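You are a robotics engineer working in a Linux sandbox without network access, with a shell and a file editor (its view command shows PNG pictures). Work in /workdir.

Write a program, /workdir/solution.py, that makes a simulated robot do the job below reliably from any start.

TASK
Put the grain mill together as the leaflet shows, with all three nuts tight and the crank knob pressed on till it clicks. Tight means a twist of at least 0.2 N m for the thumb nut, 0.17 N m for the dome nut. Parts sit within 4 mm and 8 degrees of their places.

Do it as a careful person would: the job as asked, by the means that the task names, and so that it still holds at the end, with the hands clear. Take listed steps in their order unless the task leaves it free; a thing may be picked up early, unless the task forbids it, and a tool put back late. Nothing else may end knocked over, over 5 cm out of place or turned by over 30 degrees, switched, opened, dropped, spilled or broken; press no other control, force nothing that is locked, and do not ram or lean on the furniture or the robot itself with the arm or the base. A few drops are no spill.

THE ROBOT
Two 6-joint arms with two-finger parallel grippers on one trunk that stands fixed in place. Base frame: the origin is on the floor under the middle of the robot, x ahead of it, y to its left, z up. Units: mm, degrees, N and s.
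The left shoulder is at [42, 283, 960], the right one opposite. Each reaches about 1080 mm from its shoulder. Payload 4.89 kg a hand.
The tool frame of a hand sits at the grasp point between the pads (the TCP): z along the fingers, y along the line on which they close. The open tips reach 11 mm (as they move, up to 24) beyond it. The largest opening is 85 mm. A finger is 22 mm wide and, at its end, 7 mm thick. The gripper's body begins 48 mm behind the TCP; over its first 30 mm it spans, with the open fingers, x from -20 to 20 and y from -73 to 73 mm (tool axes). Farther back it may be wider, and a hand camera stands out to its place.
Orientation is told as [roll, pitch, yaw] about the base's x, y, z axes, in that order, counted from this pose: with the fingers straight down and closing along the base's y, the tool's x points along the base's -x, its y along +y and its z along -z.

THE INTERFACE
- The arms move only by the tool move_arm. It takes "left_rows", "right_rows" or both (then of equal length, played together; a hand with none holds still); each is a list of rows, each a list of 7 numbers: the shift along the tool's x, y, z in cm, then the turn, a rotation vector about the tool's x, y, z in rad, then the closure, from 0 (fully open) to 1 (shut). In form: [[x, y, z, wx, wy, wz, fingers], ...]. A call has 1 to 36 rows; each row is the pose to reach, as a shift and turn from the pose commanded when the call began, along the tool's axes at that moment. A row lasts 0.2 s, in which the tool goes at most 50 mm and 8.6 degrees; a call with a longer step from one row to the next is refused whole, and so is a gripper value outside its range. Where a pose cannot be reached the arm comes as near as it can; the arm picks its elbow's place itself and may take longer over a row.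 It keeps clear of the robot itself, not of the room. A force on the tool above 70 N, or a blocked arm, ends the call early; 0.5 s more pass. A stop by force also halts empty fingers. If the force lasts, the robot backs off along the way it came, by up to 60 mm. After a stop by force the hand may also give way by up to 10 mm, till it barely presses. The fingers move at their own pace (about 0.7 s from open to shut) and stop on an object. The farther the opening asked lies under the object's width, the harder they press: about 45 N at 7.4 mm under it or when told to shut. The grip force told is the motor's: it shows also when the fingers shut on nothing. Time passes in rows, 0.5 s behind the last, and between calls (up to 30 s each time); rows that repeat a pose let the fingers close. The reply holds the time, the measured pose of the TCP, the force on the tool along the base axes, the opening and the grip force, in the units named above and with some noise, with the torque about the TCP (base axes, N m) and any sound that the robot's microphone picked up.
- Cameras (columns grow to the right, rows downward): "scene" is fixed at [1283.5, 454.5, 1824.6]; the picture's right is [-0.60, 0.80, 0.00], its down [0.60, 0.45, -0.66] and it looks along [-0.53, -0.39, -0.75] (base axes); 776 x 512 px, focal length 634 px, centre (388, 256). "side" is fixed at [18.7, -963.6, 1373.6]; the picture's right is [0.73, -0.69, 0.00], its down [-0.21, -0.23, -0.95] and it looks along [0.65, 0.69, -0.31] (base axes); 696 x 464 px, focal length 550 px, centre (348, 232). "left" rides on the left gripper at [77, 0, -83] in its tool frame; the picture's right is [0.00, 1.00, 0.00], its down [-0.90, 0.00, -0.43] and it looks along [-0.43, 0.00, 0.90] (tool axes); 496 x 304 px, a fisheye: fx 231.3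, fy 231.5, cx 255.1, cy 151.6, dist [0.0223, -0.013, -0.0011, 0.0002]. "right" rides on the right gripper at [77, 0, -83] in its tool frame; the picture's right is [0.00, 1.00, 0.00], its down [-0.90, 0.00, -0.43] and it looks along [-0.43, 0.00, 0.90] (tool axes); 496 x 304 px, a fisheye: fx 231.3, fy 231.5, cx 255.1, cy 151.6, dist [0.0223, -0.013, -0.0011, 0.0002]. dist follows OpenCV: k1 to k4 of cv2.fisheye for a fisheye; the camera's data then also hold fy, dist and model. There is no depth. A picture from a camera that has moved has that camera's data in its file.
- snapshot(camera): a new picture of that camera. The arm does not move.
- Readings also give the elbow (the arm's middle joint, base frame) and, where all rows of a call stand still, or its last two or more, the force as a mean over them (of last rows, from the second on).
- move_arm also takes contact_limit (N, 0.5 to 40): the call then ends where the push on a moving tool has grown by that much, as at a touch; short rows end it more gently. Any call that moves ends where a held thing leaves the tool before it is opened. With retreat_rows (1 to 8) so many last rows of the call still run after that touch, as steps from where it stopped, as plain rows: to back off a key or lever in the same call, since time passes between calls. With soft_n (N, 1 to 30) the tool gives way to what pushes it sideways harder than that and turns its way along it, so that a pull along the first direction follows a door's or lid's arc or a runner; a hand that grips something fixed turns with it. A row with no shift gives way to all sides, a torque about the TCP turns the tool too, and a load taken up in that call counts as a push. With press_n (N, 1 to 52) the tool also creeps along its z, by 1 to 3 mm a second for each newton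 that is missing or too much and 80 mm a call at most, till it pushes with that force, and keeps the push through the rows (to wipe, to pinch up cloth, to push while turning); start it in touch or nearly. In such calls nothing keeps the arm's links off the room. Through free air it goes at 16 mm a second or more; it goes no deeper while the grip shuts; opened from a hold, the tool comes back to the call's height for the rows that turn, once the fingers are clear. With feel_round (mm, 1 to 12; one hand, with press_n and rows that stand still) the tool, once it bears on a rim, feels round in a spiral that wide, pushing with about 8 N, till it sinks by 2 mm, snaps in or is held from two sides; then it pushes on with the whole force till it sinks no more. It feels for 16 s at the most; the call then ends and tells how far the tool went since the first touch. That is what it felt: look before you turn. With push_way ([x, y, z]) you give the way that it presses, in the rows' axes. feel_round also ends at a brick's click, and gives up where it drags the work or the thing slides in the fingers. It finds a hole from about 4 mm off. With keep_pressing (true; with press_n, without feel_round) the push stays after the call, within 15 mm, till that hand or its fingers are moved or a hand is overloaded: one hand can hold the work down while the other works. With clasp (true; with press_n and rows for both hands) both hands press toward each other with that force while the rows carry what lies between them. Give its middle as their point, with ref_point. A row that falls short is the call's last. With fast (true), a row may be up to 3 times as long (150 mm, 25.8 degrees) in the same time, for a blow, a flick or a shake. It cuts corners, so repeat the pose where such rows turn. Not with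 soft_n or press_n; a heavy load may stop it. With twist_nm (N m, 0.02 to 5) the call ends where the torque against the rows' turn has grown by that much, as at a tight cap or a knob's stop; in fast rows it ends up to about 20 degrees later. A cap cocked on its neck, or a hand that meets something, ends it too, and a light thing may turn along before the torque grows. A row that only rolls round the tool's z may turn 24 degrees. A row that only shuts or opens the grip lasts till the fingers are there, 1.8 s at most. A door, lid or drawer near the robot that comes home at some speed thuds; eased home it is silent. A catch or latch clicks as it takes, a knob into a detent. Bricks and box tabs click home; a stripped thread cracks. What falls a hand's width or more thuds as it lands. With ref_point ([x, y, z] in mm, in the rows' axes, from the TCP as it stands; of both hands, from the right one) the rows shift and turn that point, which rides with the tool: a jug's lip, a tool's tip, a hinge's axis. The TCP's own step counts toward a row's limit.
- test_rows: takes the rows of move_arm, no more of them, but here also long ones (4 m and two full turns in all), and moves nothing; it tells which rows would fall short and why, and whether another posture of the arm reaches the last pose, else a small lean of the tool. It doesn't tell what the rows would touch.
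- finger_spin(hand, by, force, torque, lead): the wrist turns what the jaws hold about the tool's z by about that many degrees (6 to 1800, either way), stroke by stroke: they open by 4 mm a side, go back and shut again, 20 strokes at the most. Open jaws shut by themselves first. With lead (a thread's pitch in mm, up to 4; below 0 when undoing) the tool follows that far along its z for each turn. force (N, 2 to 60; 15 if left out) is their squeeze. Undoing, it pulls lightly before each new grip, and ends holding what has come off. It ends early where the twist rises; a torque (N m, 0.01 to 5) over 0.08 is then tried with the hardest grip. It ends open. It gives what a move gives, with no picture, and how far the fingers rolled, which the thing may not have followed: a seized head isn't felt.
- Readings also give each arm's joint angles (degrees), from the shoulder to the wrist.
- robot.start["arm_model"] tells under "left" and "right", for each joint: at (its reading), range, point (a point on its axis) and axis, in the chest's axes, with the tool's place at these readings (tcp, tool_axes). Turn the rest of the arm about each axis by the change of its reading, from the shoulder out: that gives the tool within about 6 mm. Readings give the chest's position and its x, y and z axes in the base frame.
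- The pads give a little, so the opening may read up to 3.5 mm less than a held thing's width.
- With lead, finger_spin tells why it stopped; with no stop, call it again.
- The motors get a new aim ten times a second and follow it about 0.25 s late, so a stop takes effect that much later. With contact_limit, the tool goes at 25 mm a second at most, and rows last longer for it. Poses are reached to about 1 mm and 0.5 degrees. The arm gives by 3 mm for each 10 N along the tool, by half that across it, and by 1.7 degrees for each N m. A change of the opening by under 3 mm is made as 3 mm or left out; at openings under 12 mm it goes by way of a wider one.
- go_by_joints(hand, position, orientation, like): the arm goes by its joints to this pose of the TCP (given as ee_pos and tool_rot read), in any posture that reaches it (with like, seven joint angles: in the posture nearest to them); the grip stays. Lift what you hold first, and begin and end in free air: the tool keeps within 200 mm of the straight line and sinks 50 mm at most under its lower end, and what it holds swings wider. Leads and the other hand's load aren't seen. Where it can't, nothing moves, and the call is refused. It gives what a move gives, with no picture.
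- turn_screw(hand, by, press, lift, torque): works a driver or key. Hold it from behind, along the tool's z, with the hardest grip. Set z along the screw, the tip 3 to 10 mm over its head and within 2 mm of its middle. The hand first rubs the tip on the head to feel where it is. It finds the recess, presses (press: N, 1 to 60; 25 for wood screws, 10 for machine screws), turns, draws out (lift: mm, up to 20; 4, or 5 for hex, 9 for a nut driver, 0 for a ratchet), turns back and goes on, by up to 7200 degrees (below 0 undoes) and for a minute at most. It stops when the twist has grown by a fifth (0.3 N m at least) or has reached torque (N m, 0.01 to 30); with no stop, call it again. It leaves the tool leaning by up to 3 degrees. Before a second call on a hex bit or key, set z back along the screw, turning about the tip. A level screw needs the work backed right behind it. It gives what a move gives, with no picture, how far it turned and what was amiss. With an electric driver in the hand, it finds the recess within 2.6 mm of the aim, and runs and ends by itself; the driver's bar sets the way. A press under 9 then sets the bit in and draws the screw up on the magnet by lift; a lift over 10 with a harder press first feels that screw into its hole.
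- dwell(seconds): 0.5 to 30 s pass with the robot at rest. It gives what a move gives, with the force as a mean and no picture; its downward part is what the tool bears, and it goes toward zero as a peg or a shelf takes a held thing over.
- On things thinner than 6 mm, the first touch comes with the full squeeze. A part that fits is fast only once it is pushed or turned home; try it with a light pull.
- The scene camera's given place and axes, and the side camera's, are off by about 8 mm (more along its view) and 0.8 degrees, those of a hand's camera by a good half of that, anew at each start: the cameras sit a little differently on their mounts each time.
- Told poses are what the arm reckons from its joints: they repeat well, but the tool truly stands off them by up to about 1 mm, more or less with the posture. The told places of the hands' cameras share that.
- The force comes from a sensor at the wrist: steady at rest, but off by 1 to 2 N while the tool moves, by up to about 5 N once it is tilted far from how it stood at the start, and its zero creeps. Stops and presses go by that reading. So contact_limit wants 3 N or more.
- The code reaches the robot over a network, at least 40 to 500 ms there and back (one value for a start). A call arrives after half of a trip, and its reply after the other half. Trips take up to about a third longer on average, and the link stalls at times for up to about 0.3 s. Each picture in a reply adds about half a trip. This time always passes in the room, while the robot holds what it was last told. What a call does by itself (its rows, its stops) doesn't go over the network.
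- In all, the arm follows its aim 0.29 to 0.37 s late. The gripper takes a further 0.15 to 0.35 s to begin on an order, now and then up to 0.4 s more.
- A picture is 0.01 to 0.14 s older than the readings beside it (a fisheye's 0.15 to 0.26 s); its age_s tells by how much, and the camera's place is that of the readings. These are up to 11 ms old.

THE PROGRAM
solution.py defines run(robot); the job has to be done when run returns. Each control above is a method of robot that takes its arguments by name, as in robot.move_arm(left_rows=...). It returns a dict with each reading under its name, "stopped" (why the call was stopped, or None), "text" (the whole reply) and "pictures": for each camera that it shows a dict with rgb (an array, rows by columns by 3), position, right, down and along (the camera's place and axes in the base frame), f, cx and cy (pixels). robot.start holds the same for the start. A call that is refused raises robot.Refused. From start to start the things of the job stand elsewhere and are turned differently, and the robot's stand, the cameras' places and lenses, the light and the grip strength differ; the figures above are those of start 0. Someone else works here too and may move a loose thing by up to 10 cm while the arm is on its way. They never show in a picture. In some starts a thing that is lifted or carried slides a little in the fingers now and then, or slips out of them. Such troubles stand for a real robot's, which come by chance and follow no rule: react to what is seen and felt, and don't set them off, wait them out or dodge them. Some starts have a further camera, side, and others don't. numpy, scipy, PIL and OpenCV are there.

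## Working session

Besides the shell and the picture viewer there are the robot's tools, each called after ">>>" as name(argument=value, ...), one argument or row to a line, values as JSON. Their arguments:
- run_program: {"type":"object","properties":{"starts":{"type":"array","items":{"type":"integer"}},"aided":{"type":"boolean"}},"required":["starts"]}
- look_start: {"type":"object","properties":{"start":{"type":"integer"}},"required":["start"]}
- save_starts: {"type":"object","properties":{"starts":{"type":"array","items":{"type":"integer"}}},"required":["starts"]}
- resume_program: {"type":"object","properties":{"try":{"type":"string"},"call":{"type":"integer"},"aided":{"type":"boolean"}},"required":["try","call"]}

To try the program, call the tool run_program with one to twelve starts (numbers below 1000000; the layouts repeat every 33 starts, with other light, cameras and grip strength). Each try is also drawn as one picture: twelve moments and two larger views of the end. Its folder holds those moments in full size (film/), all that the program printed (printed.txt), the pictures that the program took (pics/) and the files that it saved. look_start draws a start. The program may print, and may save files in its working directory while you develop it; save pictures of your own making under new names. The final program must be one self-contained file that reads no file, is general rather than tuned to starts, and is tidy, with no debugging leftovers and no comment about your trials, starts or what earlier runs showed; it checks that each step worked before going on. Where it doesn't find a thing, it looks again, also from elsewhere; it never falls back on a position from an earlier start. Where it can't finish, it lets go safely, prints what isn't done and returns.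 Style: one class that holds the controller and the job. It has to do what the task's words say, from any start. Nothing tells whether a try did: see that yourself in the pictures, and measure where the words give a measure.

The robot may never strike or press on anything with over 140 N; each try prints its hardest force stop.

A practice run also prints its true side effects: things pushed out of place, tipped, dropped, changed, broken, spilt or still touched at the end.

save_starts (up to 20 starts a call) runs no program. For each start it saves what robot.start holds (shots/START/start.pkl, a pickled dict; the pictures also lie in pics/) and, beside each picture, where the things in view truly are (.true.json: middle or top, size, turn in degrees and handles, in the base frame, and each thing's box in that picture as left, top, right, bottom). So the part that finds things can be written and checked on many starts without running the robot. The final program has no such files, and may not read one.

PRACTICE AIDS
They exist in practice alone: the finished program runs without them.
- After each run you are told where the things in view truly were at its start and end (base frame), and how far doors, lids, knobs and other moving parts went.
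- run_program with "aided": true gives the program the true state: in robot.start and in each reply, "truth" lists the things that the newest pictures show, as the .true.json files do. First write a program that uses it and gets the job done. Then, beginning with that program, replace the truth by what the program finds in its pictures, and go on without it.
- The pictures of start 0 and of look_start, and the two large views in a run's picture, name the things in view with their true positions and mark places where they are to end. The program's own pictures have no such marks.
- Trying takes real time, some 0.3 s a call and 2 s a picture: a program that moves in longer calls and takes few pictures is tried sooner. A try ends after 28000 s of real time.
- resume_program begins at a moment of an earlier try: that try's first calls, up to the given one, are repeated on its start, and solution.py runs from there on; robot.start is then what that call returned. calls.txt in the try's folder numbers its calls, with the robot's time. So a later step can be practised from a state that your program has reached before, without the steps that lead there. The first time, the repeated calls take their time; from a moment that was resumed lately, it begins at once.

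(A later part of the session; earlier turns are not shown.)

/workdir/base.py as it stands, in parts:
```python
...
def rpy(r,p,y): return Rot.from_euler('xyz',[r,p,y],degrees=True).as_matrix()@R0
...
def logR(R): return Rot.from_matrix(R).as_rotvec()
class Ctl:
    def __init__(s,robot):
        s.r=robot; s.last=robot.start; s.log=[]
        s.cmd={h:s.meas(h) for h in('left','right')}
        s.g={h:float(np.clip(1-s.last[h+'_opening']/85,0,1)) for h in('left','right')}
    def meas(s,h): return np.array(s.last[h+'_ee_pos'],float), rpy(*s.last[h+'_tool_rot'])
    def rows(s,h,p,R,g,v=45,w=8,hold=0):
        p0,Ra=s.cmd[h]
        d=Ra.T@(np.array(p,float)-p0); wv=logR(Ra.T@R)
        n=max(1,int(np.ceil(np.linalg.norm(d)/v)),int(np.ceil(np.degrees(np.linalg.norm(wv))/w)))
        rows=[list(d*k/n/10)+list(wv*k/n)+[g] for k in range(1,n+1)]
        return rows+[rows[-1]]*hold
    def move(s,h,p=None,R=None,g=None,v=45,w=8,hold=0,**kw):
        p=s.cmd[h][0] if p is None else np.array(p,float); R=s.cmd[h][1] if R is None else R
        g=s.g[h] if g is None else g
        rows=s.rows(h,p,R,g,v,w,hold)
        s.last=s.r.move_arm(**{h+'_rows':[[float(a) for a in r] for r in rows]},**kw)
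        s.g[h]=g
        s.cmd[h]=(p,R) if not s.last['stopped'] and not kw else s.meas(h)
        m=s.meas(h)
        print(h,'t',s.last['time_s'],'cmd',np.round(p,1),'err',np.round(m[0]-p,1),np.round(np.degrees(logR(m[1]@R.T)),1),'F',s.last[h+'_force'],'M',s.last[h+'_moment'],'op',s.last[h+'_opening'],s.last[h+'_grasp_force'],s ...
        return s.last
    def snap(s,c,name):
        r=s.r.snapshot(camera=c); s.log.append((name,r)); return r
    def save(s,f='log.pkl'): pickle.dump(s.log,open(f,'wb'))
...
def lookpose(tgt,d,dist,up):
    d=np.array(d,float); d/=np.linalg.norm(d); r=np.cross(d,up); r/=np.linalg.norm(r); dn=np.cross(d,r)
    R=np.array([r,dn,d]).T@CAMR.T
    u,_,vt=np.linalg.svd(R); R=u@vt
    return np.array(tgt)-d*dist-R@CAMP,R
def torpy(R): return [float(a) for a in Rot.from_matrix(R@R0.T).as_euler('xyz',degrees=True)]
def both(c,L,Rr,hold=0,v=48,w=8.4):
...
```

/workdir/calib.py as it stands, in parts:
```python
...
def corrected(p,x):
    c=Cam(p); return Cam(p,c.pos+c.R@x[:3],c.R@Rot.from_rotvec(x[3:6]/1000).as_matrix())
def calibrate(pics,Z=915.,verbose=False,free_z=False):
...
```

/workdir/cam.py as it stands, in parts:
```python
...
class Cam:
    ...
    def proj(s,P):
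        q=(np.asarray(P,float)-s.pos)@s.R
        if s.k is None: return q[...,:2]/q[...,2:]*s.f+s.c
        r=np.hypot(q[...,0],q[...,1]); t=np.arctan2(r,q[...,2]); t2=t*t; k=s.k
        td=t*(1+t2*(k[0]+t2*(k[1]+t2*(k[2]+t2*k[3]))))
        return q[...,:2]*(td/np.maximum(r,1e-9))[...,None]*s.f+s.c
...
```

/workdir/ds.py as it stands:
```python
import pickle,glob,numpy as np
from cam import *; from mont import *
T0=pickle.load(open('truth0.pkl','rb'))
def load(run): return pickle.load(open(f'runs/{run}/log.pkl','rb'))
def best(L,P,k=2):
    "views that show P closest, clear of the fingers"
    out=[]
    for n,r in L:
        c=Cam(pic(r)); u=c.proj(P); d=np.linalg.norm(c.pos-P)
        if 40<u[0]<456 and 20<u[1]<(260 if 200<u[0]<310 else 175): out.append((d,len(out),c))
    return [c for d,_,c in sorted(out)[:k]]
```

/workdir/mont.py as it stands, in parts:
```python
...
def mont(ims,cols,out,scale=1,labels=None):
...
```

```bash
cd /workdir; sed -i "s/^        print(h,'t',s.last/        if s.verbose or s.last['stopped'] or np.linalg.norm(m[0]-p)>3: print(h,'t',s.last/; s/^class Ctl:/class Ctl:\n    verbose=False/" base.py
cat > exp4.py <<'E'
def run(robot):
    c=Ctl(robot); T={}
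    def note(r):
        for t in r.get('truth',[]): T[t['name']]=t
    def snap(h,n):
        r=c.snap(h,n); r['ee']={k:c.meas(k) for k in('left','right')}; r['open']={k:c.last[k+'_opening'] for k in('left','right')}; r['joints']={k:c.last[k+'_joint angles'] for k in('left','right')}; note(r)
    note(robot.start)
    for L,Rr in ((((620,250,1150),(0,0,0)),((620,-250,1150),(0,0,0))),
                 (((700,450,1150),(0,15,-75)),((740,-120,1150),(0,15,-75))),
                 (((760,480,1150),(0,25,0)),((780,-100,1150),(0,25,0))),
                 (((700,450,1150),(0,15,75)),((740,-120,1150),(0,15,75))),
                 (((700,450,1250),(0,10,0)),((740,-120,1250),(0,10,0)))):
        both(c,(L[0],rpy(*L[1])),(Rr[0],rpy(*Rr[1])),hold=3)
        snap('left','survey'); snap('right','survey')
    b=np.array(T['mill bridge']['centre']); s=np.array(T['mill spindle']['centre'])
    both(c,([s[0]-120,s[1]+250,1150],rpy(0,0,0)),([b[0]-100,b[1]-100,1150],rpy(0,0,0)))
    for (a1,b1,y1),(a2,b2,y2) in (((-60,300,0),(-60,-130,0)),((30,300,0),(60,-110,0)),((30,300,80),(60,-110,80)),((30,300,-80),(60,-110,-80))):
        both(c,([s[0]+a1,s[1]+b1,1020],rpy(0,0,y1)),([b[0]+a2,b[1]+b2,1000],rpy(0,0,y2)),hold=3)
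        snap('left','close'); snap('right','close')
    both(c,([s[0]-120,s[1]+250,1180],rpy(0,0,0)),([b[0]-100,b[1]-100,1180],rpy(0,0,0)))
    if abs(T['mill body']['centre'][0]-737)<2 and abs(T['mill body']['yaw']-1)<2:
        H=np.array([620,130,1230.])
        c.move('left',H,rpy(0,0,0))
        c.move('right',*lookpose(H+[0,0,70],[0,1,0],260,[-1,0,0]),hold=3); snap('right','grip')
        c.move('left',H,rpy(0,0,90),hold=3); snap('right','grip')
        for g in(1-47/85,1-24/85,1): c.move('left',g=g,hold=5); snap('right','grip'); snap('left','gripown')
        c.move('right',*lookpose(H+[0,0,-20],[0,1,0],190,[-1,0,0]),hold=3)
        for name,off,z,yaw,g0 in (('bed stone',0,941,0,0),('runner stone',0,942,0,0),('mill spindle',0,1085,0,.6),('stone casing',45,978,0,.6),('grain hopper',53,996,0,.75),('flour tray',46,965,0,.6)):
            q=np.array(T[name]['centre']); q[1]+=off; q[2]=z
            c.move('left',[q[0],q[1],1240],rpy(0,0,yaw),g=g0)
            c.move('left',q+[0,0,50],hold=2); snap('left',name+' pre'); f0=robot.dwell(seconds=0.5)['left_force']
            q=np.array(T[name]['centre']); q[1]+=off; q[2]=z
            c.move('left',q+[0,0,50]); c.move('left',q,v=12)
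            c.move('left',g=1,hold=3)
            c.move('left',[q[0],q[1],1240],hold=2); f1=robot.dwell(seconds=0.5)
            print(name,f1['left_opening'],np.round(np.array(f1['left_force'])-f0,1),f1['left_moment'])
            snap('left',name+' own')
            if name=='mill spindle':
                c.move('left',H+[0,0,120],rpy(0,0,0),hold=3); snap('right',name)
                c.move('left',H+[0,0,120],rpy(0,0,45),hold=3); snap('right',name)
                c.move('left',H+[0,0,40],rpy(0,0,0),hold=3); snap('right',name)
            else:
                o=np.array([0,2*off*1.1,0])
                c.move('left',H+o,rpy(0,0,0),hold=3); snap('right',name)
                c.move('left',H+o+[0,0,10],rpy(-45,0,0),hold=3); snap('right',name)
            c.move('left',[q[0],q[1],1240],rpy(0,0,yaw))
            c.move('left',q+[0,0,50]);c.move('left',q+[0,0,.5],v=8)
            c.move('left',g=g0,hold=3)
            c.move('left',[q[0],q[1],1240])
        c.move('left',[560,400,1240])
        c.move('right',[560,-300,1240],rpy(0,0,0))
        for tgt,d,dist in (([737,-104,960],[0,1,-0.55],200),([737,-29,985],[0,.3,-1],240),([675,-30,1100],[0.6,0.6,-0.6],130),([690,-300,930],[1,0,-0.55],160)):
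            p,R=lookpose(tgt,d,dist,[0,0,-1] if d[2]>-0.9 else [0,-1,0])
            c.move('right',[p[0],p[1],1180],R); c.move('right',p,R,hold=3); snap('right','body'); c.move('right',[p[0],p[1],1180],R)
    c.save()
E
cat base.py exp4.py > solution.py
```

```text
(no output)
```

>>> run_program(
  starts=[0,2,32,15],
  aided=true,
)

```text
start 0: the program ran to its end; ended at 297 s after 178 calls; force stops 0; side effects: none; picture: runs/007_start0/film.png
truly, at the start (base frame, mm): mill body middle [737.0, -29.0, 1013.0], turned 1.0 degrees; bed stone middle [659.0, 486.0, 933.0], turned 51.0 degrees; mill spring middle [843.0, -343.0, 933.0], turned 118.0 degrees; runner stone middle [657.0, 344.0, 934.0], turned -176.0 degrees; mill spindle middle [810.0, 255.0, 1011.0], turned -90.0 degrees; feed cone middle [825.0, -290.0, 934.0], turned -90.0 degrees; stone casing middle [792.0, 355.0, 948.0], turned -90.0 degrees; grain hopper middle [792.0, 485.0, 951.0], turned -90.0 degrees; mill bridge middle [750.0, -163.0, 938.0], turned 0.0 degrees; bronze bushing middle [736.0, -334.0, 932.0], turned 94.0 degrees; nylon collar middle [762.0, -261.0, 933.0], turned 162.0 degrees; mill crank middle [740.0, -220.0, 948.0], turned 0.0 degrees; flour tray middle [751.0, 150.0, 946.0], turned -90.0 degrees; thumb nut middle [655.0, -266.0, 930.0], turned 89.0 degrees; thumb nut middle [673.0, -333.0, 930.0], turned 11.0 degrees; dome nut middle [775.0, -340.0, 933.0], turned -90.0 degrees
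truly, at the end (base frame, mm): mill body middle [737.0, -29.0, 1013.0], turned 1.0 degrees; bed stone middle [660.0, 485.0, 933.0], turned 51.0 degrees; mill spring middle [843.0, -343.0, 933.0], turned 118.0 degrees; runner stone middle [657.0, 342.0, 934.0], turned -176.0 degrees; mill spindle middle [810.0, 255.0, 1011.0], turned -90.0 degrees; feed cone middle [825.0, -290.0, 934.0], turned -90.0 degrees; stone casing middle [792.0, 354.0, 948.0], turned -96.0 degrees; grain hopper middle [803.0, 500.0, 951.0], turned -88.0 degrees; mill bridge middle [750.0, -163.0, 938.0], turned 0.0 degrees; bronze bushing middle [736.0, -334.0, 932.0], turned 94.0 degrees; nylon collar middle [762.0, -261.0, 933.0], turned 162.0 degrees; mill crank middle [740.0, -220.0, 948.0], turned 0.0 degrees; flour tray middle [752.0, 161.0, 946.0], turned -90.0 degrees; thumb nut middle [655.0, -266.0, 930.0], turned 89.0 degrees; thumb nut middle [673.0, -333.0, 930.0], turned 11.0 degrees; dome nut middle [775.0, -340.0, 933.0], turned -90.0 degrees
 [-0.6 -0.   0.3] F [0.1, 0.1, -0.9] M [0.05, 0.04, 0.02] op 4.8 42.4 None []
left t 259.6 cmd [751.  196.  965.5] err [-24.   12.6   0.3] [-0.6 -0.   0.3] F [0.1, -0.1, -0.1] M [0.09, 0.02, 0.02] op 4.8 42.4 None []
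left t 261.7 cmd [751.  196.  965.5] err [-24.1  12.6   0.3] [-0.6 -0.   0.3] F [-0.1, 0.1, 0.6] M [0.01, -0.04, 0.02] op 34.0 0.0 None []
left t 264.1 cmd [ 751.  196. 1240.] err [-24.5  13.8   0.2] [-0.2 -0.1  0.3] F [0.4, -0.2, 0.6] M [0.05, 0.06, 0.01] op 34.0 0.1 None []
left t 266.4 cmd [ 560.  400. 1240.] err [-25.3  13.3  -1.3] [-0.3 -0.1  0.3] F [0.4, 0.4, 0.2] M [-0.04, 0.05, 0.02] op 34.0 0.1 None []
right t 269.8 cmd [ 560. -300. 1240.] err [ -5.4 -11.8  11.4] [-3.6 -1.1 -1.2] F [0.0, 0.6, -0.5] M [-0.1, 0.01, -0.02] op 85.3 0.1 None []
right t 273.1 cmd [ 737.  -168.3 1180. ] err [ -2.  -19.7   5.9] [-4.1 -0.9 -1.1] F [-2.0, -0.2, 1.9] M [-0.14, -0.21, -0.13] op 85.3 0.0 None []
right t 275.4 cmd [ 737.  -168.3 1034. ] err [  0.4 -29.2   5.7] [-4.  -0.9 -1.2] F [-1.8, -0.8, 2.3] M [-0.08, -0.18, -0.07] op 85.3 0.2 None []
right t 277.5 cmd [ 737.  -168.3 1180. ] err [ -2.1 -19.7   6. ] [-4.1 -0.9 -1.2] F [-2.2, -0.5, 1.4] M [-0.03, -0.26, -0.16] op 85.3 0.1 None []
right t 279.6 cmd [ 737.   -34.5 1180. ] err [ -0.2 -23.9  -2.6] [-2.1 -1.4 -0.9] F [0.7, 1.1, -0.3] M [-0.14, 0.09, -0.02] op 85.3 0.0 None []
right t 281.6 cmd [ 737.   -34.5 1121.1] err [  0.9 -27.3  -3.1] [-2.1 -1.2 -0.9] F [0.2, 0.8, -0.6] M [-0.11, 0.02, 0.0] op 85.3 0.1 None []
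right t 283.4 cmd [ 737.   -34.5 1180. ] err [  0.  -24.3  -3.3] [-2.1 -1.3 -0.9] F [0.3, 0.7, -0.9] M [-0.1, 0.05, -0.02] op 85.3 0.1 None []
right t 286.2 cmd [ 676.1  -28.9 1180. ] err [ -0.6 -23.6  -5.1] [-2.2 -1.1 -1. ] F [-0.6, 0.5, 1.7] M [-0.11, 0.04, -0.04] op 85.3 0.1 None []
right t 287.9 cmd [ 676.1  -28.9 1140.3] err [  0.9 -24.8  -4.7] [-2.2 -1.1 -1. ] F [-1.0, 0.3, 2.2] M [-0.12, 0.01, -0.02] op 85.3 0.1 None []
right t 289.4 cmd [ 676.1  -28.9 1180. ] err [ -0.3 -23.3  -4.8] [-2.3 -1.1 -1. ] F [-0.9, 0.3, 1.7] M [-0.09, 0.0, -0.04] op 85.3 0.0 None []
right t 291.7 cmd [ 660.8 -300.  1180. ] err [ -5.2 -23.4   5.9] [-2.3 -1.1 -1. ] F [0.3, 1.3, 0.9] M [-0.11, 0.15, -0.13] op 85.3 0.0 None []
right t 294.3 cmd [ 660.8 -300.   984.7] err [ -1.2 -30.9   6.1] [-2.4 -1.  -1. ] F [-0.2, 0.6, 1.7] M [-0.04, 0.14, -0.02] op 85.3 0.1 None []
right t 296.6 cmd [ 660.8 -300.  1180. ] err [ -5.3 -22.9   5.7] [-2.4 -1.  -1. ] F [0.5, 0.8, 1.2] M [-0.05, 0.18, -0.07] op 85.3 0.0 None []

start 2: the program ran to its end; ended at 31 s after 29 calls; force stops 0; side effects: none; picture: runs/007_start2/film.png
truly, at the start (base frame, mm): mill body middle [677.0, 61.0, 1013.0], turned 86.0 degrees; bed stone middle [572.0, 586.0, 933.0], turned 44.0 degrees; mill spring middle [773.0, -144.0, 927.0], turned -91.0 degrees; runner stone middle [749.0, 236.0, 934.0], turned -103.0 degrees; mill spindle middle [736.0, 363.0, 1011.0], turned -90.0 degrees; feed cone middle [725.0, -190.0, 934.0], turned -90.0 degrees; stone casing middle [639.0, 415.0, 948.0], turned -81.0 degrees; grain hopper middle [716.0, 593.0, 951.0], turned -90.0 degrees; mill bridge middle [650.0, -63.0, 938.0], turned 0.0 degrees; bronze bushing middle [675.0, -231.0, 932.0], turned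 -137.0 degrees; nylon collar middle [625.0, -240.0, 933.0], turned -90.0 degrees; mill crank middle [640.0, -120.0, 948.0], turned 0.0 degrees; flour tray middle [619.0, 255.0, 946.0], turned 12.0 degrees; thumb nut middle [540.0, -168.0, 924.0], turned 48.0 degrees; thumb nut middle [575.0, -242.0, 930.0], turned -90.0 degrees; dome nut middle [748.0, -247.0, 933.0], turned -59.0 degrees
truly, at the end (base frame, mm): mill body middle [677.0, 61.0, 1013.0], turned 86.0 degrees; bed stone middle [572.0, 586.0, 933.0], turned 44.0 degrees; mill spring middle [773.0, -144.0, 927.0], turned -91.0 degrees; runner stone middle [749.0, 236.0, 934.0], turned -103.0 degrees; mill spindle middle [736.0, 363.0, 1011.0], turned -90.0 degrees; feed cone middle [725.0, -190.0, 934.0], turned -90.0 degrees; stone casing middle [639.0, 415.0, 948.0], turned -81.0 degrees; grain hopper middle [716.0, 593.0, 951.0], turned -90.0 degrees; mill bridge middle [650.0, -63.0, 938.0], turned 0.0 degrees; bronze bushing middle [675.0, -231.0, 932.0], turned -137.0 degrees; nylon collar middle [625.0, -240.0, 933.0], turned -90.0 degrees; mill crank middle [640.0, -120.0, 948.0], turned 0.0 degrees; flour tray middle [619.0, 255.0, 946.0], turned 12.0 degrees; thumb nut middle [540.0, -168.0, 924.0], turned 48.0 degrees; thumb nut middle [575.0, -242.0, 930.0], turned -90.0 degrees; dome nut middle [748.0, -247.0, 933.0], turned -59.0 degrees
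short [np.float64(37.56607512104508), np.float64(27.610686336996423)] None e tool's z of: [120.0, -220.0]
right joints allow a turn about the tool's z of: [120.0, -220.0]
chest position: [0.1, 0.1, 960.1]
chest axes: [[1.0, 0.0, 0.0001], [0.0, 1.0, 0.0], [-0.0001, 0.0, 1.0]]
short [np.float64(27.642901439610085), np.float64(14.635231463834149)] None s z of: [130.0, -210.0]
right joints allow a turn about the tool's z of: [120.0, -220.0]
chest position: [0.3, 0.1, 960.1]
chest axes: [[1.0, -0.0001, -0.0003], [0.0001, 1.0, 0.0], [0.0003, 0.0, 1.0]]
short [np.float64(83.64544219501731), np.float64(97.22108824735506)] None s z of: [130.0, -210.0]
right joints allow a turn about the tool's z of: [120.0, -220.0]
chest position: [0.2, 0.2, 960.1]
chest axes: [[1.0, 0.0, -0.0001], [0.0, 1.0, -0.0001], [0.0001, 0.0001, 1.0]]

start 32: the program ran to its end; ended at 31 s after 29 calls; force stops 0; side effects: none; picture: runs/007_start32/film.png
truly, at the start (base frame, mm): mill body middle [632.0, -39.0, 1013.0], turned -90.0 degrees; bed stone middle [566.0, 510.0, 933.0], turned 0.0 degrees; mill spring middle [749.0, -333.0, 933.0], turned 91.0 degrees; runner stone middle [621.0, 205.0, 934.0], turned 169.0 degrees; mill spindle middle [710.0, 252.0, 1011.0], turned -90.0 degrees; feed cone middle [758.0, -272.0, 931.0], turned 30.0 degrees; stone casing middle [610.0, 392.0, 948.0], turned 117.0 degrees; grain hopper middle [695.0, 549.0, 950.0], turned -60.0 degrees; mill bridge middle [650.0, -163.0, 938.0], turned 0.0 degrees; bronze bushing middle [771.0, -185.0, 927.0], turned 85.0 degrees; nylon collar middle [625.0, -340.0, 933.0], turned -90.0 degrees; mill crank middle [640.0, -220.0, 948.0], turned 0.0 degrees; flour tray middle [735.0, 140.0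, 946.0], turned 3.0 degrees; thumb nut middle [608.0, -274.0, 930.0], turned -15.0 degrees; thumb nut middle [554.0, -232.0, 930.0], turned -76.0 degrees; dome nut middle [708.0, -331.0, 933.0], turned 0.0 degrees
truly, at the end (base frame, mm): mill body middle [632.0, -39.0, 1013.0], turned -90.0 degrees; bed stone middle [566.0, 510.0, 933.0], turned 0.0 degrees; mill spring middle [749.0, -333.0, 933.0], turned 91.0 degrees; runner stone middle [621.0, 205.0, 934.0], turned 169.0 degrees; mill spindle middle [710.0, 252.0, 1011.0], turned -90.0 degrees; feed cone middle [758.0, -272.0, 931.0], turned 30.0 degrees; stone casing middle [610.0, 392.0, 948.0], turned 117.0 degrees; grain hopper middle [695.0, 549.0, 950.0], turned -60.0 degrees; mill bridge middle [650.0, -163.0, 938.0], turned 0.0 degrees; bronze bushing middle [771.0, -185.0, 927.0], turned 85.0 degrees; nylon collar middle [625.0, -340.0, 933.0], turned -90.0 degrees; mill crank middle [640.0, -220.0, 948.0], turned 0.0 degrees; flour tray middle [735.0, 140.0, 946.0], turned 3.0 degrees; thumb nut middle [608.0, -274.0, 930.0], turned -15.0 degrees; thumb nut middle [554.0, -232.0, 930.0], turned -76.0 degrees; dome nut middle [708.0, -331.0, 933.0], turned 0.0 degrees
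short [np.float64(37.70450901417495), np.float64(26.926938184650723)] None 120.0, -220.0]
right joints allow a turn about the tool's z of: [120.0, -220.0]
chest position: [-0.0, -0.2, 959.7]
chest axes: [[1.0, -0.0001, 0.0001], [0.0001, 1.0, 0.0001], [-0.0001, -0.0001, 1.0]]
short [np.float64(27.908063350938548), np.float64(14.497586005952895)] None out the tool's z of: [130.0, -210.0]
right joints allow a turn about the tool's z of: [120.0, -220.0]
chest position: [0.1, -0.1, 959.7]
chest axes: [[1.0, 0.0, 0.0], [0.0, 1.0, 0.0], [0.0, 0.0, 1.0]]
short [np.float64(82.37287174792442), np.float64(97.61173085239304)] None tool's z of: [130.0, -210.0]
right joints allow a turn about the tool's z of: [120.0, -220.0]
chest position: [-0.0, -0.2, 959.7]
chest axes: [[1.0, 0.0, 0.0], [0.0, 1.0, 0.0001], [0.0, -0.0001, 1.0]]

start 15: the program ran to its end; ended at 37 s after 29 calls; force stops 0; side effects: none; picture: runs/007_start15/film.png
truly, at the start (base frame, mm): mill body middle [654.0, -135.0, 1013.0], turned -78.0 degrees; bed stone middle [564.0, 408.0, 933.0], turned -147.0 degrees; mill spring middle [772.0, -338.0, 927.0], turned 80.0 degrees; runner stone middle [573.0, 169.0, 934.0], turned -104.0 degrees; mill spindle middle [710.0, 155.0, 1011.0], turned -90.0 degrees; feed cone middle [740.0, -410.0, 934.0], turned 149.0 degrees; stone casing middle [717.0, 244.0, 948.0], turned 164.0 degrees; grain hopper middle [707.0, 419.0, 951.0], turned -122.0 degrees; mill bridge middle [650.0, -263.0, 938.0], turned 0.0 degrees; bronze bushing middle [625.0, -390.0, 932.0], turned -90.0 degrees; nylon collar middle [760.0, -265.0, 925.0], turned -95.0 degrees; mill crank middle [582.0, -333.0, 944.0], turned -169.0 degrees; flour tray middle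 [653.0, 28.0, 946.0], turned -91.0 degrees; thumb nut middle [575.0, -385.0, 930.0], turned -90.0 degrees; thumb nut middle [615.0, -441.0, 930.0], turned -163.0 degrees; dome nut middle [675.0, -440.0, 933.0], turned -90.0 degrees
truly, at the end (base frame, mm): mill body middle [654.0, -135.0, 1013.0], turned -78.0 degrees; bed stone middle [564.0, 408.0, 933.0], turned -147.0 degrees; mill spring middle [772.0, -338.0, 927.0], turned 80.0 degrees; runner stone middle [573.0, 169.0, 934.0], turned -104.0 degrees; mill spindle middle [710.0, 155.0, 1011.0], turned -90.0 degrees; feed cone middle [740.0, -410.0, 934.0], turned 149.0 degrees; stone casing middle [717.0, 244.0, 948.0], turned 164.0 degrees; grain hopper middle [707.0, 419.0, 951.0], turned -122.0 degrees; mill bridge middle [650.0, -263.0, 938.0], turned 0.0 degrees; bronze bushing middle [625.0, -390.0, 932.0], turned -90.0 degrees; nylon collar middle [760.0, -265.0, 925.0], turned -95.0 degrees; mill crank middle [582.0, -333.0, 944.0], turned -169.0 degrees; flour tray middle [653.0, 28.0, 946.0], turned -91.0 degrees; thumb nut middle [575.0, -385.0, 930.0], turned -90.0 degrees; thumb nut middle [615.0, -441.0, 930.0], turned -163.0 degrees; dome nut middle [675.0, -440.0, 933.0], turned -90.0 degrees
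short [np.float64(37.92479400075888), np.float64(26.982586977530573)] None  tool's z of: [120.0, -220.0]
right joints allow a turn about the tool's z of: [120.0, -220.0]
chest position: [0.1, -0.1, 959.9]
chest axes: [[1.0, 0.0, -0.0001], [0.0, 1.0, 0.0], [0.0001, 0.0, 1.0]]
short [np.float64(28.38115571994915), np.float64(14.957606760441275)] None ut the tool's z of: [130.0, -210.0]
right joints allow a turn about the tool's z of: [120.0, -220.0]
chest position: [-0.0, -0.1, 959.9]
chest axes: [[1.0, 0.0, 0.0], [0.0, 1.0, 0.0], [0.0, 0.0, 1.0]]
short [np.float64(83.58953283755082), np.float64(97.01185494567154)] None ut the tool's z of: [130.0, -210.0]
right joints allow a turn about the tool's z of: [120.0, -220.0]
chest position: [-0.0, -0.1, 959.9]
chest axes: [[1.0, 0.0, 0.0], [0.0, 1.0, 0.0], [0.0, 0.0, 1.0]]
short [np.float64(1.7492855684536304), np.float64(2.4677925358505894)] None tool's z of: [160.0, -180.0]
right joints allow a turn about the tool's z of: [180.0, -160.0]
chest position: [-0.1, -0.1, 959.9]
chest axes: [[1.0, 0.0, 0.0001], [0.0, 1.0, 0.0], [-0.0001, 0.0, 1.0]]
```

```bash
cd /workdir; python3 -c "
from ds import *; from base import *
L=load('007_start2')
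for n,r in L[::2]: print(n,[(np.round(r['ee'][h][0]).tolist(),np.round(torpy(r['ee'][h][1])).tolist(),r['joints'][h]) for h in('left','right')])
"; grep -v -E '^(left|right) t|^chest|^right joints' runs/007_start0/printed.txt | cut -c1-200;  grep -E '^(left|right) t' runs/007_start0/printed.txt | cut -c1-110 | awk 'NR<4 || NR%12==0'
```

```text
survey [([620.0, 250.0, 1150.0], [0.0, 0.0, 0.0], [3.6, 10.6, 0.0, 77.3, 87.9, 90.0, 3.6]), ([620.0, -250.0, 1150.0], [0.0, 0.0, 0.0], [3.6, 10.6, 0.0, 77.3, 87.8, 90.0, 3.6])]
survey [([700.0, 450.0, 1150.0], [0.0, 15.0, -75.0], [-9.1, 20.8, 0.0, 65.0, 84.4, 104.9, -84.0]), ([740.0, -120.0, 1150.0], [-0.0, 15.0, -75.0], [8.6, 34.3, 0.0, 44.5, 77.1, 75.3, 83.4])]
survey [([726.0, 463.0, 1150.0], [-2.0, 19.0, -42.0], [-10.1, 34.4, 0.0, 42.3, 63.2, 104.3, -50.3]), ([755.0, -112.0, 1150.0], [-1.0, 19.0, -45.0], [9.1, 56.3, 0.0, 2.2, 46.1, 75.6, 52.3])]
survey [([725.0, 462.0, 1150.0], [-1.0, 19.0, -34.0], [-10.6, 35.3, 0.0, 40.2, 60.6, 102.6, -43.0]), ([753.0, -113.0, 1148.0], [-1.0, 19.0, -41.0], [9.3, 55.8, 0.0, 3.5, 46.3, 76.5, 48.5])]
survey [([720.0, 460.0, 1169.0], [-1.0, 18.0, -28.0], [-11.4, 34.7, 0.0, 38.1, 58.5, 100.3, -37.4]), ([750.0, -114.0, 1154.0], [-0.0, 18.0, -38.0], [9.5, 54.4, 0.0, 5.2, 47.2, 77.0, 46.1])]
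close [([676.0, 663.0, 1021.0], [0.0, -0.0, 0.0], [-33.2, 23.1, 0.0, 80.0, 103.2, 90.1, -33.0]), ([590.0, -193.0, 1000.0], [-0.0, 0.0, 0.0], [9.7, 12.6, 0.0, 97.1, 109.5, 90.1, 9.7])]
close [([766.0, 663.0, 1020.0], [0.0, -0.0, 0.0], [-29.3, 35.1, 0.0, 61.5, 96.8, 90.1, -29.1]), ([710.0, -173.0, 1000.0], [-0.0, 0.0, 0.0], [9.7, 28.3, 0.0, 75.2, 103.4, 90.1, 9.6])]
close [([766.0, 663.0, 1021.0], [-0.0, -0.0, 80.0], [-29.3, 35.0, 0.0, 61.6, 96.9, 90.0, 50.8]), ([710.0, -173.0, 1000.0], [0.0, 0.0, 80.0], [9.7, 28.4, 0.0, 75.1, 103.2, 90.2, -70.3])]
close [([766.0, 663.0, 1021.0], [-0.0, 0.0, -80.0], [-29.3, 35.3, 0.0, 61.1, 96.2, 90.0, -109.3]), ([710.0, -173.0, 1000.0], [0.0, -0.0, -80.0], [9.7, 28.2, 0.0, 75.5, 103.8, 90.1, 89.6])]
short [np.float64(37.74506590271101), np.float64(27.671284755139194)] None e tool's z of: [120.0, -220.0]
short [np.float64(28.04763804672326), np.float64(15.02830662450029)] None e tool's z of: [130.0, -210.0]
short [np.float64(83.05504199023692), np.float64(97.50169229300583)] None  tool's z of: [130.0, -210.0]
bed stone 69.6 [-0.2 -0.3 -2.9] [-0.02, -0.05, -0.01]
runner stone 69.6 [-0.4 -0.4 -3.2] [0.06, -0.03, 0.0]
mill spindle 0.0 [ 0.3  0.3 -1. ] [-0.02, -0.01, 0.01]
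stone casing 0.0 [ 0.  -0.1 -1.5] [0.02, 0.04, 0.0]
grain hopper 0.0 [ 0.3  0.5 -0.5] [-0.01, 0.0, 0.02]
flour tray 4.8 [-0.1 -0.3 -2.6] [0.08, 0.0, 0.02]
right t 40.7 cmd [ 653.8  -22.  1300. ] err [-0.1 -9.7 -5.3] [-3.7 -1.2 -1.2] F [-2.3, -3.4, 2.0] M [-0.24, -0
right t 58.0 cmd [ 653.8   48.  1210. ] err [  1.9 -16.7  -9.8] [-3.7 -1.1 -1.1] F [-2.3, -3.4, 3.6] M [-0.45,
left t 127.9 cmd [ 810.  255. 1240.] err [-24.3  13.9   0.3] [-0.4 -0.1  0.2] F [-0.2, 0.1, 0.7] M [-0.01, -0.
left t 152.2 cmd [ 810.  255. 1240.] err [-24.   14.4  -0.2] [-0.4 -0.   0.3] F [-0.1, 0.1, 0.2] M [-0.01, -0.
left t 185.6 cmd [ 620.  229. 1240.] err [-24.3  13.4  -0.3] [-0.1 -0.1 -0. ] F [-1.5, 0.0, -1.1] M [0.0, -0.1
left t 215.9 cmd [ 620.   246.6 1230. ] err [-24.4  13.7  -0.2] [-0.3 -0.1  0.3] F [0.3, 0.2, 0.6] M [0.0, 0.0
left t 245.9 cmd [ 751.  196. 1240.] err [-24.9  14.6   0.1] [-0.3 -0.1  0.2] F [0.0, 0.0, -0.9] M [0.06, 0.02
right t 277.5 cmd [ 737.  -168.3 1180. ] err [ -2.1 -19.7   6. ] [-4.1 -0.9 -1.2] F [-2.2, -0.5, 1.4] M [-0.03
```

```bash
cd /workdir; cat > t.py <<'E'
from ds import *; from calib import *; from base import *
np.set_printoptions(suppress=True)
CAL={}; o=[]
for s in (0,2,32,15):
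    L=load(f'007_start{s}')
    for h in('left','right'):
        Rr=[r for n,r in L if h in r['pictures'] and n in('survey','close')]
        P=[pic(r) for r in Rr]
        print(s,h,[np.round(r['ee'][h][1].T@(Cam(pic(r)).pos-r['ee'][h][0]),1).tolist() for r in Rr[5:]])
        calibrate(P[5:],verbose=1); x=CAL[s,h]=calibrate(P,verbose=1); 
        r=Rr[0]; c=corrected(pic(r),x); p,R=r['ee'][h]
        # pad side face, plane x=11
        g=np.stack(np.meshgrid(np.arange(-32,16,.2),np.arange(36,58,.2),indexing='ij'),-1)
        ims=[]
        med=np.median(np.array([q['rgb'] for q in P]),0).astype(np.uint8)
        for sg in(-1,1):
            Q=p+np.stack([11+0*g[...,0],sg*g[...,1],g[...,0]],-1)@R.T
            uv=c.proj(Q).astype(np.float32); im=cv2.remap(med,uv[...,0],uv[...,1],cv2.INTER_CUBIC)
            im=np.clip(im*2.0,0,255).astype(np.uint8)[::-1,:,::-1].copy()
            im[::6,int((42.65-36)/.2)]=(0,0,255); im[int((16-11)/.2),::6]=(0,0,255); im[::6,int((50-36)/.2)]=(0,0,255);im[int((16+26.5)/.2),::6]=(0,0,255)
            ims.append(im)
        o.append(np.hstack([ims[0][:,::-1],ims[1]]))
mont(o,4,'/tmp/a.png',1.3)
pickle.dump(CAL,open('cal007.pkl','wb'))
L=load('007_start0')
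o=[];lab=[]
for n,r in L:
    if n in('grip','body','bed stone','runner stone'): o.append(bgr(pic(r))); lab.append(n)
mont(o[:2]+o[3:4]+o[5:7]+o[8:],3,'/tmp/b.png',1.05)
E
python3 t.py
```

```text
0 left [[75.8, -0.1, -84.1], [75.9, -0.2, -83.9], [77.1, -0.8, -83.9], [76.3, 0.7, -84.0]]
154 [ 2.42  1.54  1.92  2.03  3.72  1.98 -0.  ] med 0.12 inl 149
1873 [2.13 1.41 1.08 1.33 5.16 2.83 0.  ] med 0.33 inl 1682
0 right [[76.7, 0.1, -82.7], [76.5, 0.1, -82.8], [76.8, -0.1, -83.0], [77.4, 0.1, -82.4]]
3 [-1.29 -1.25 17.84  0.17 -4.3   3.95  0.  ] med 0.23 inl 3
659 [-4.02  0.07  7.7  -2.89 -0.27 10.07  0.  ] med 0.52 inl 458
2 left [[76.6, 0.5, -83.8], [76.7, 0.5, -84.0], [76.3, -0.2, -84.0], [77.2, 0.4, -83.9]]
136 [-1.26 -1.22  2.83  2.78 -1.58  8.19  0.  ] med 0.24 inl 135
1369 [-1.84 -1.79  2.61 -0.3   0.87 10.33  0.  ] med 0.98 inl 705
2 right [[77.0, 0.2, -82.6], [76.9, 0.2, -82.7], [76.3, -0.0, -82.8], [77.1, -0.1, -82.9]]
2 [ 0.02 -5.8  12.29  4.04  2.59 -3.03  0.  ] med 0.14 inl 2
1306 [ -1.03   0.11  -5.65   0.92  -2.85 -13.16   0.  ] med 0.9 inl 727
32 left [[77.1, -0.7, -83.7], [77.2, -0.6, -83.7], [77.4, 0.1, -83.7], [76.4, -0.7, -83.7]]
31 [ 0.7   0.58  6.58  0.59 -0.68  0.82  0.  ] med 0.12 inl 31
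1399 [-0.21  0.52  7.1  -0.47  2.7   1.25  0.  ] med 1.03 inl 669
32 right [[76.9, 0.1, -82.7], [77.0, -0.1, -82.5], [77.4, 0.1, -82.6], [76.6, -0.0, -82.5]]
16 [ 1.86 -2.75  1.17 -5.86  2.36  0.9   0.  ] med 0.78 inl 8
950 [   0.      4.51   43.16   -0.07    8.81 -110.11    0.  ] med 0.6 inl 715
15 left [[76.3, 0.3, -83.9], [76.5, 0.2, -83.9], [76.8, -0.3, -84.0], [76.9, 0.5, -84.2]]
73 [-3.57  2.85  8.98 -0.19 -0.85 -6.49  0.  ] med 0.08 inl 72
2391 [-3.85  2.28  8.86 -2.66  0.88 -7.56  0.  ] med 0.24 inl 2176
15 right [[76.7, 0.2, -82.6], [76.9, 0.3, -82.6], [76.5, 0.1, -82.5], [76.8, 0.2, -82.7]]
11 [ 1.28 -5.34  0.8   7.4   4.23  1.78  0.  ] med 0.58 inl 8
959 [  0.8    3.39   9.33   4.02   4.5  -23.74   0.  ] med 0.27 inl 796
```

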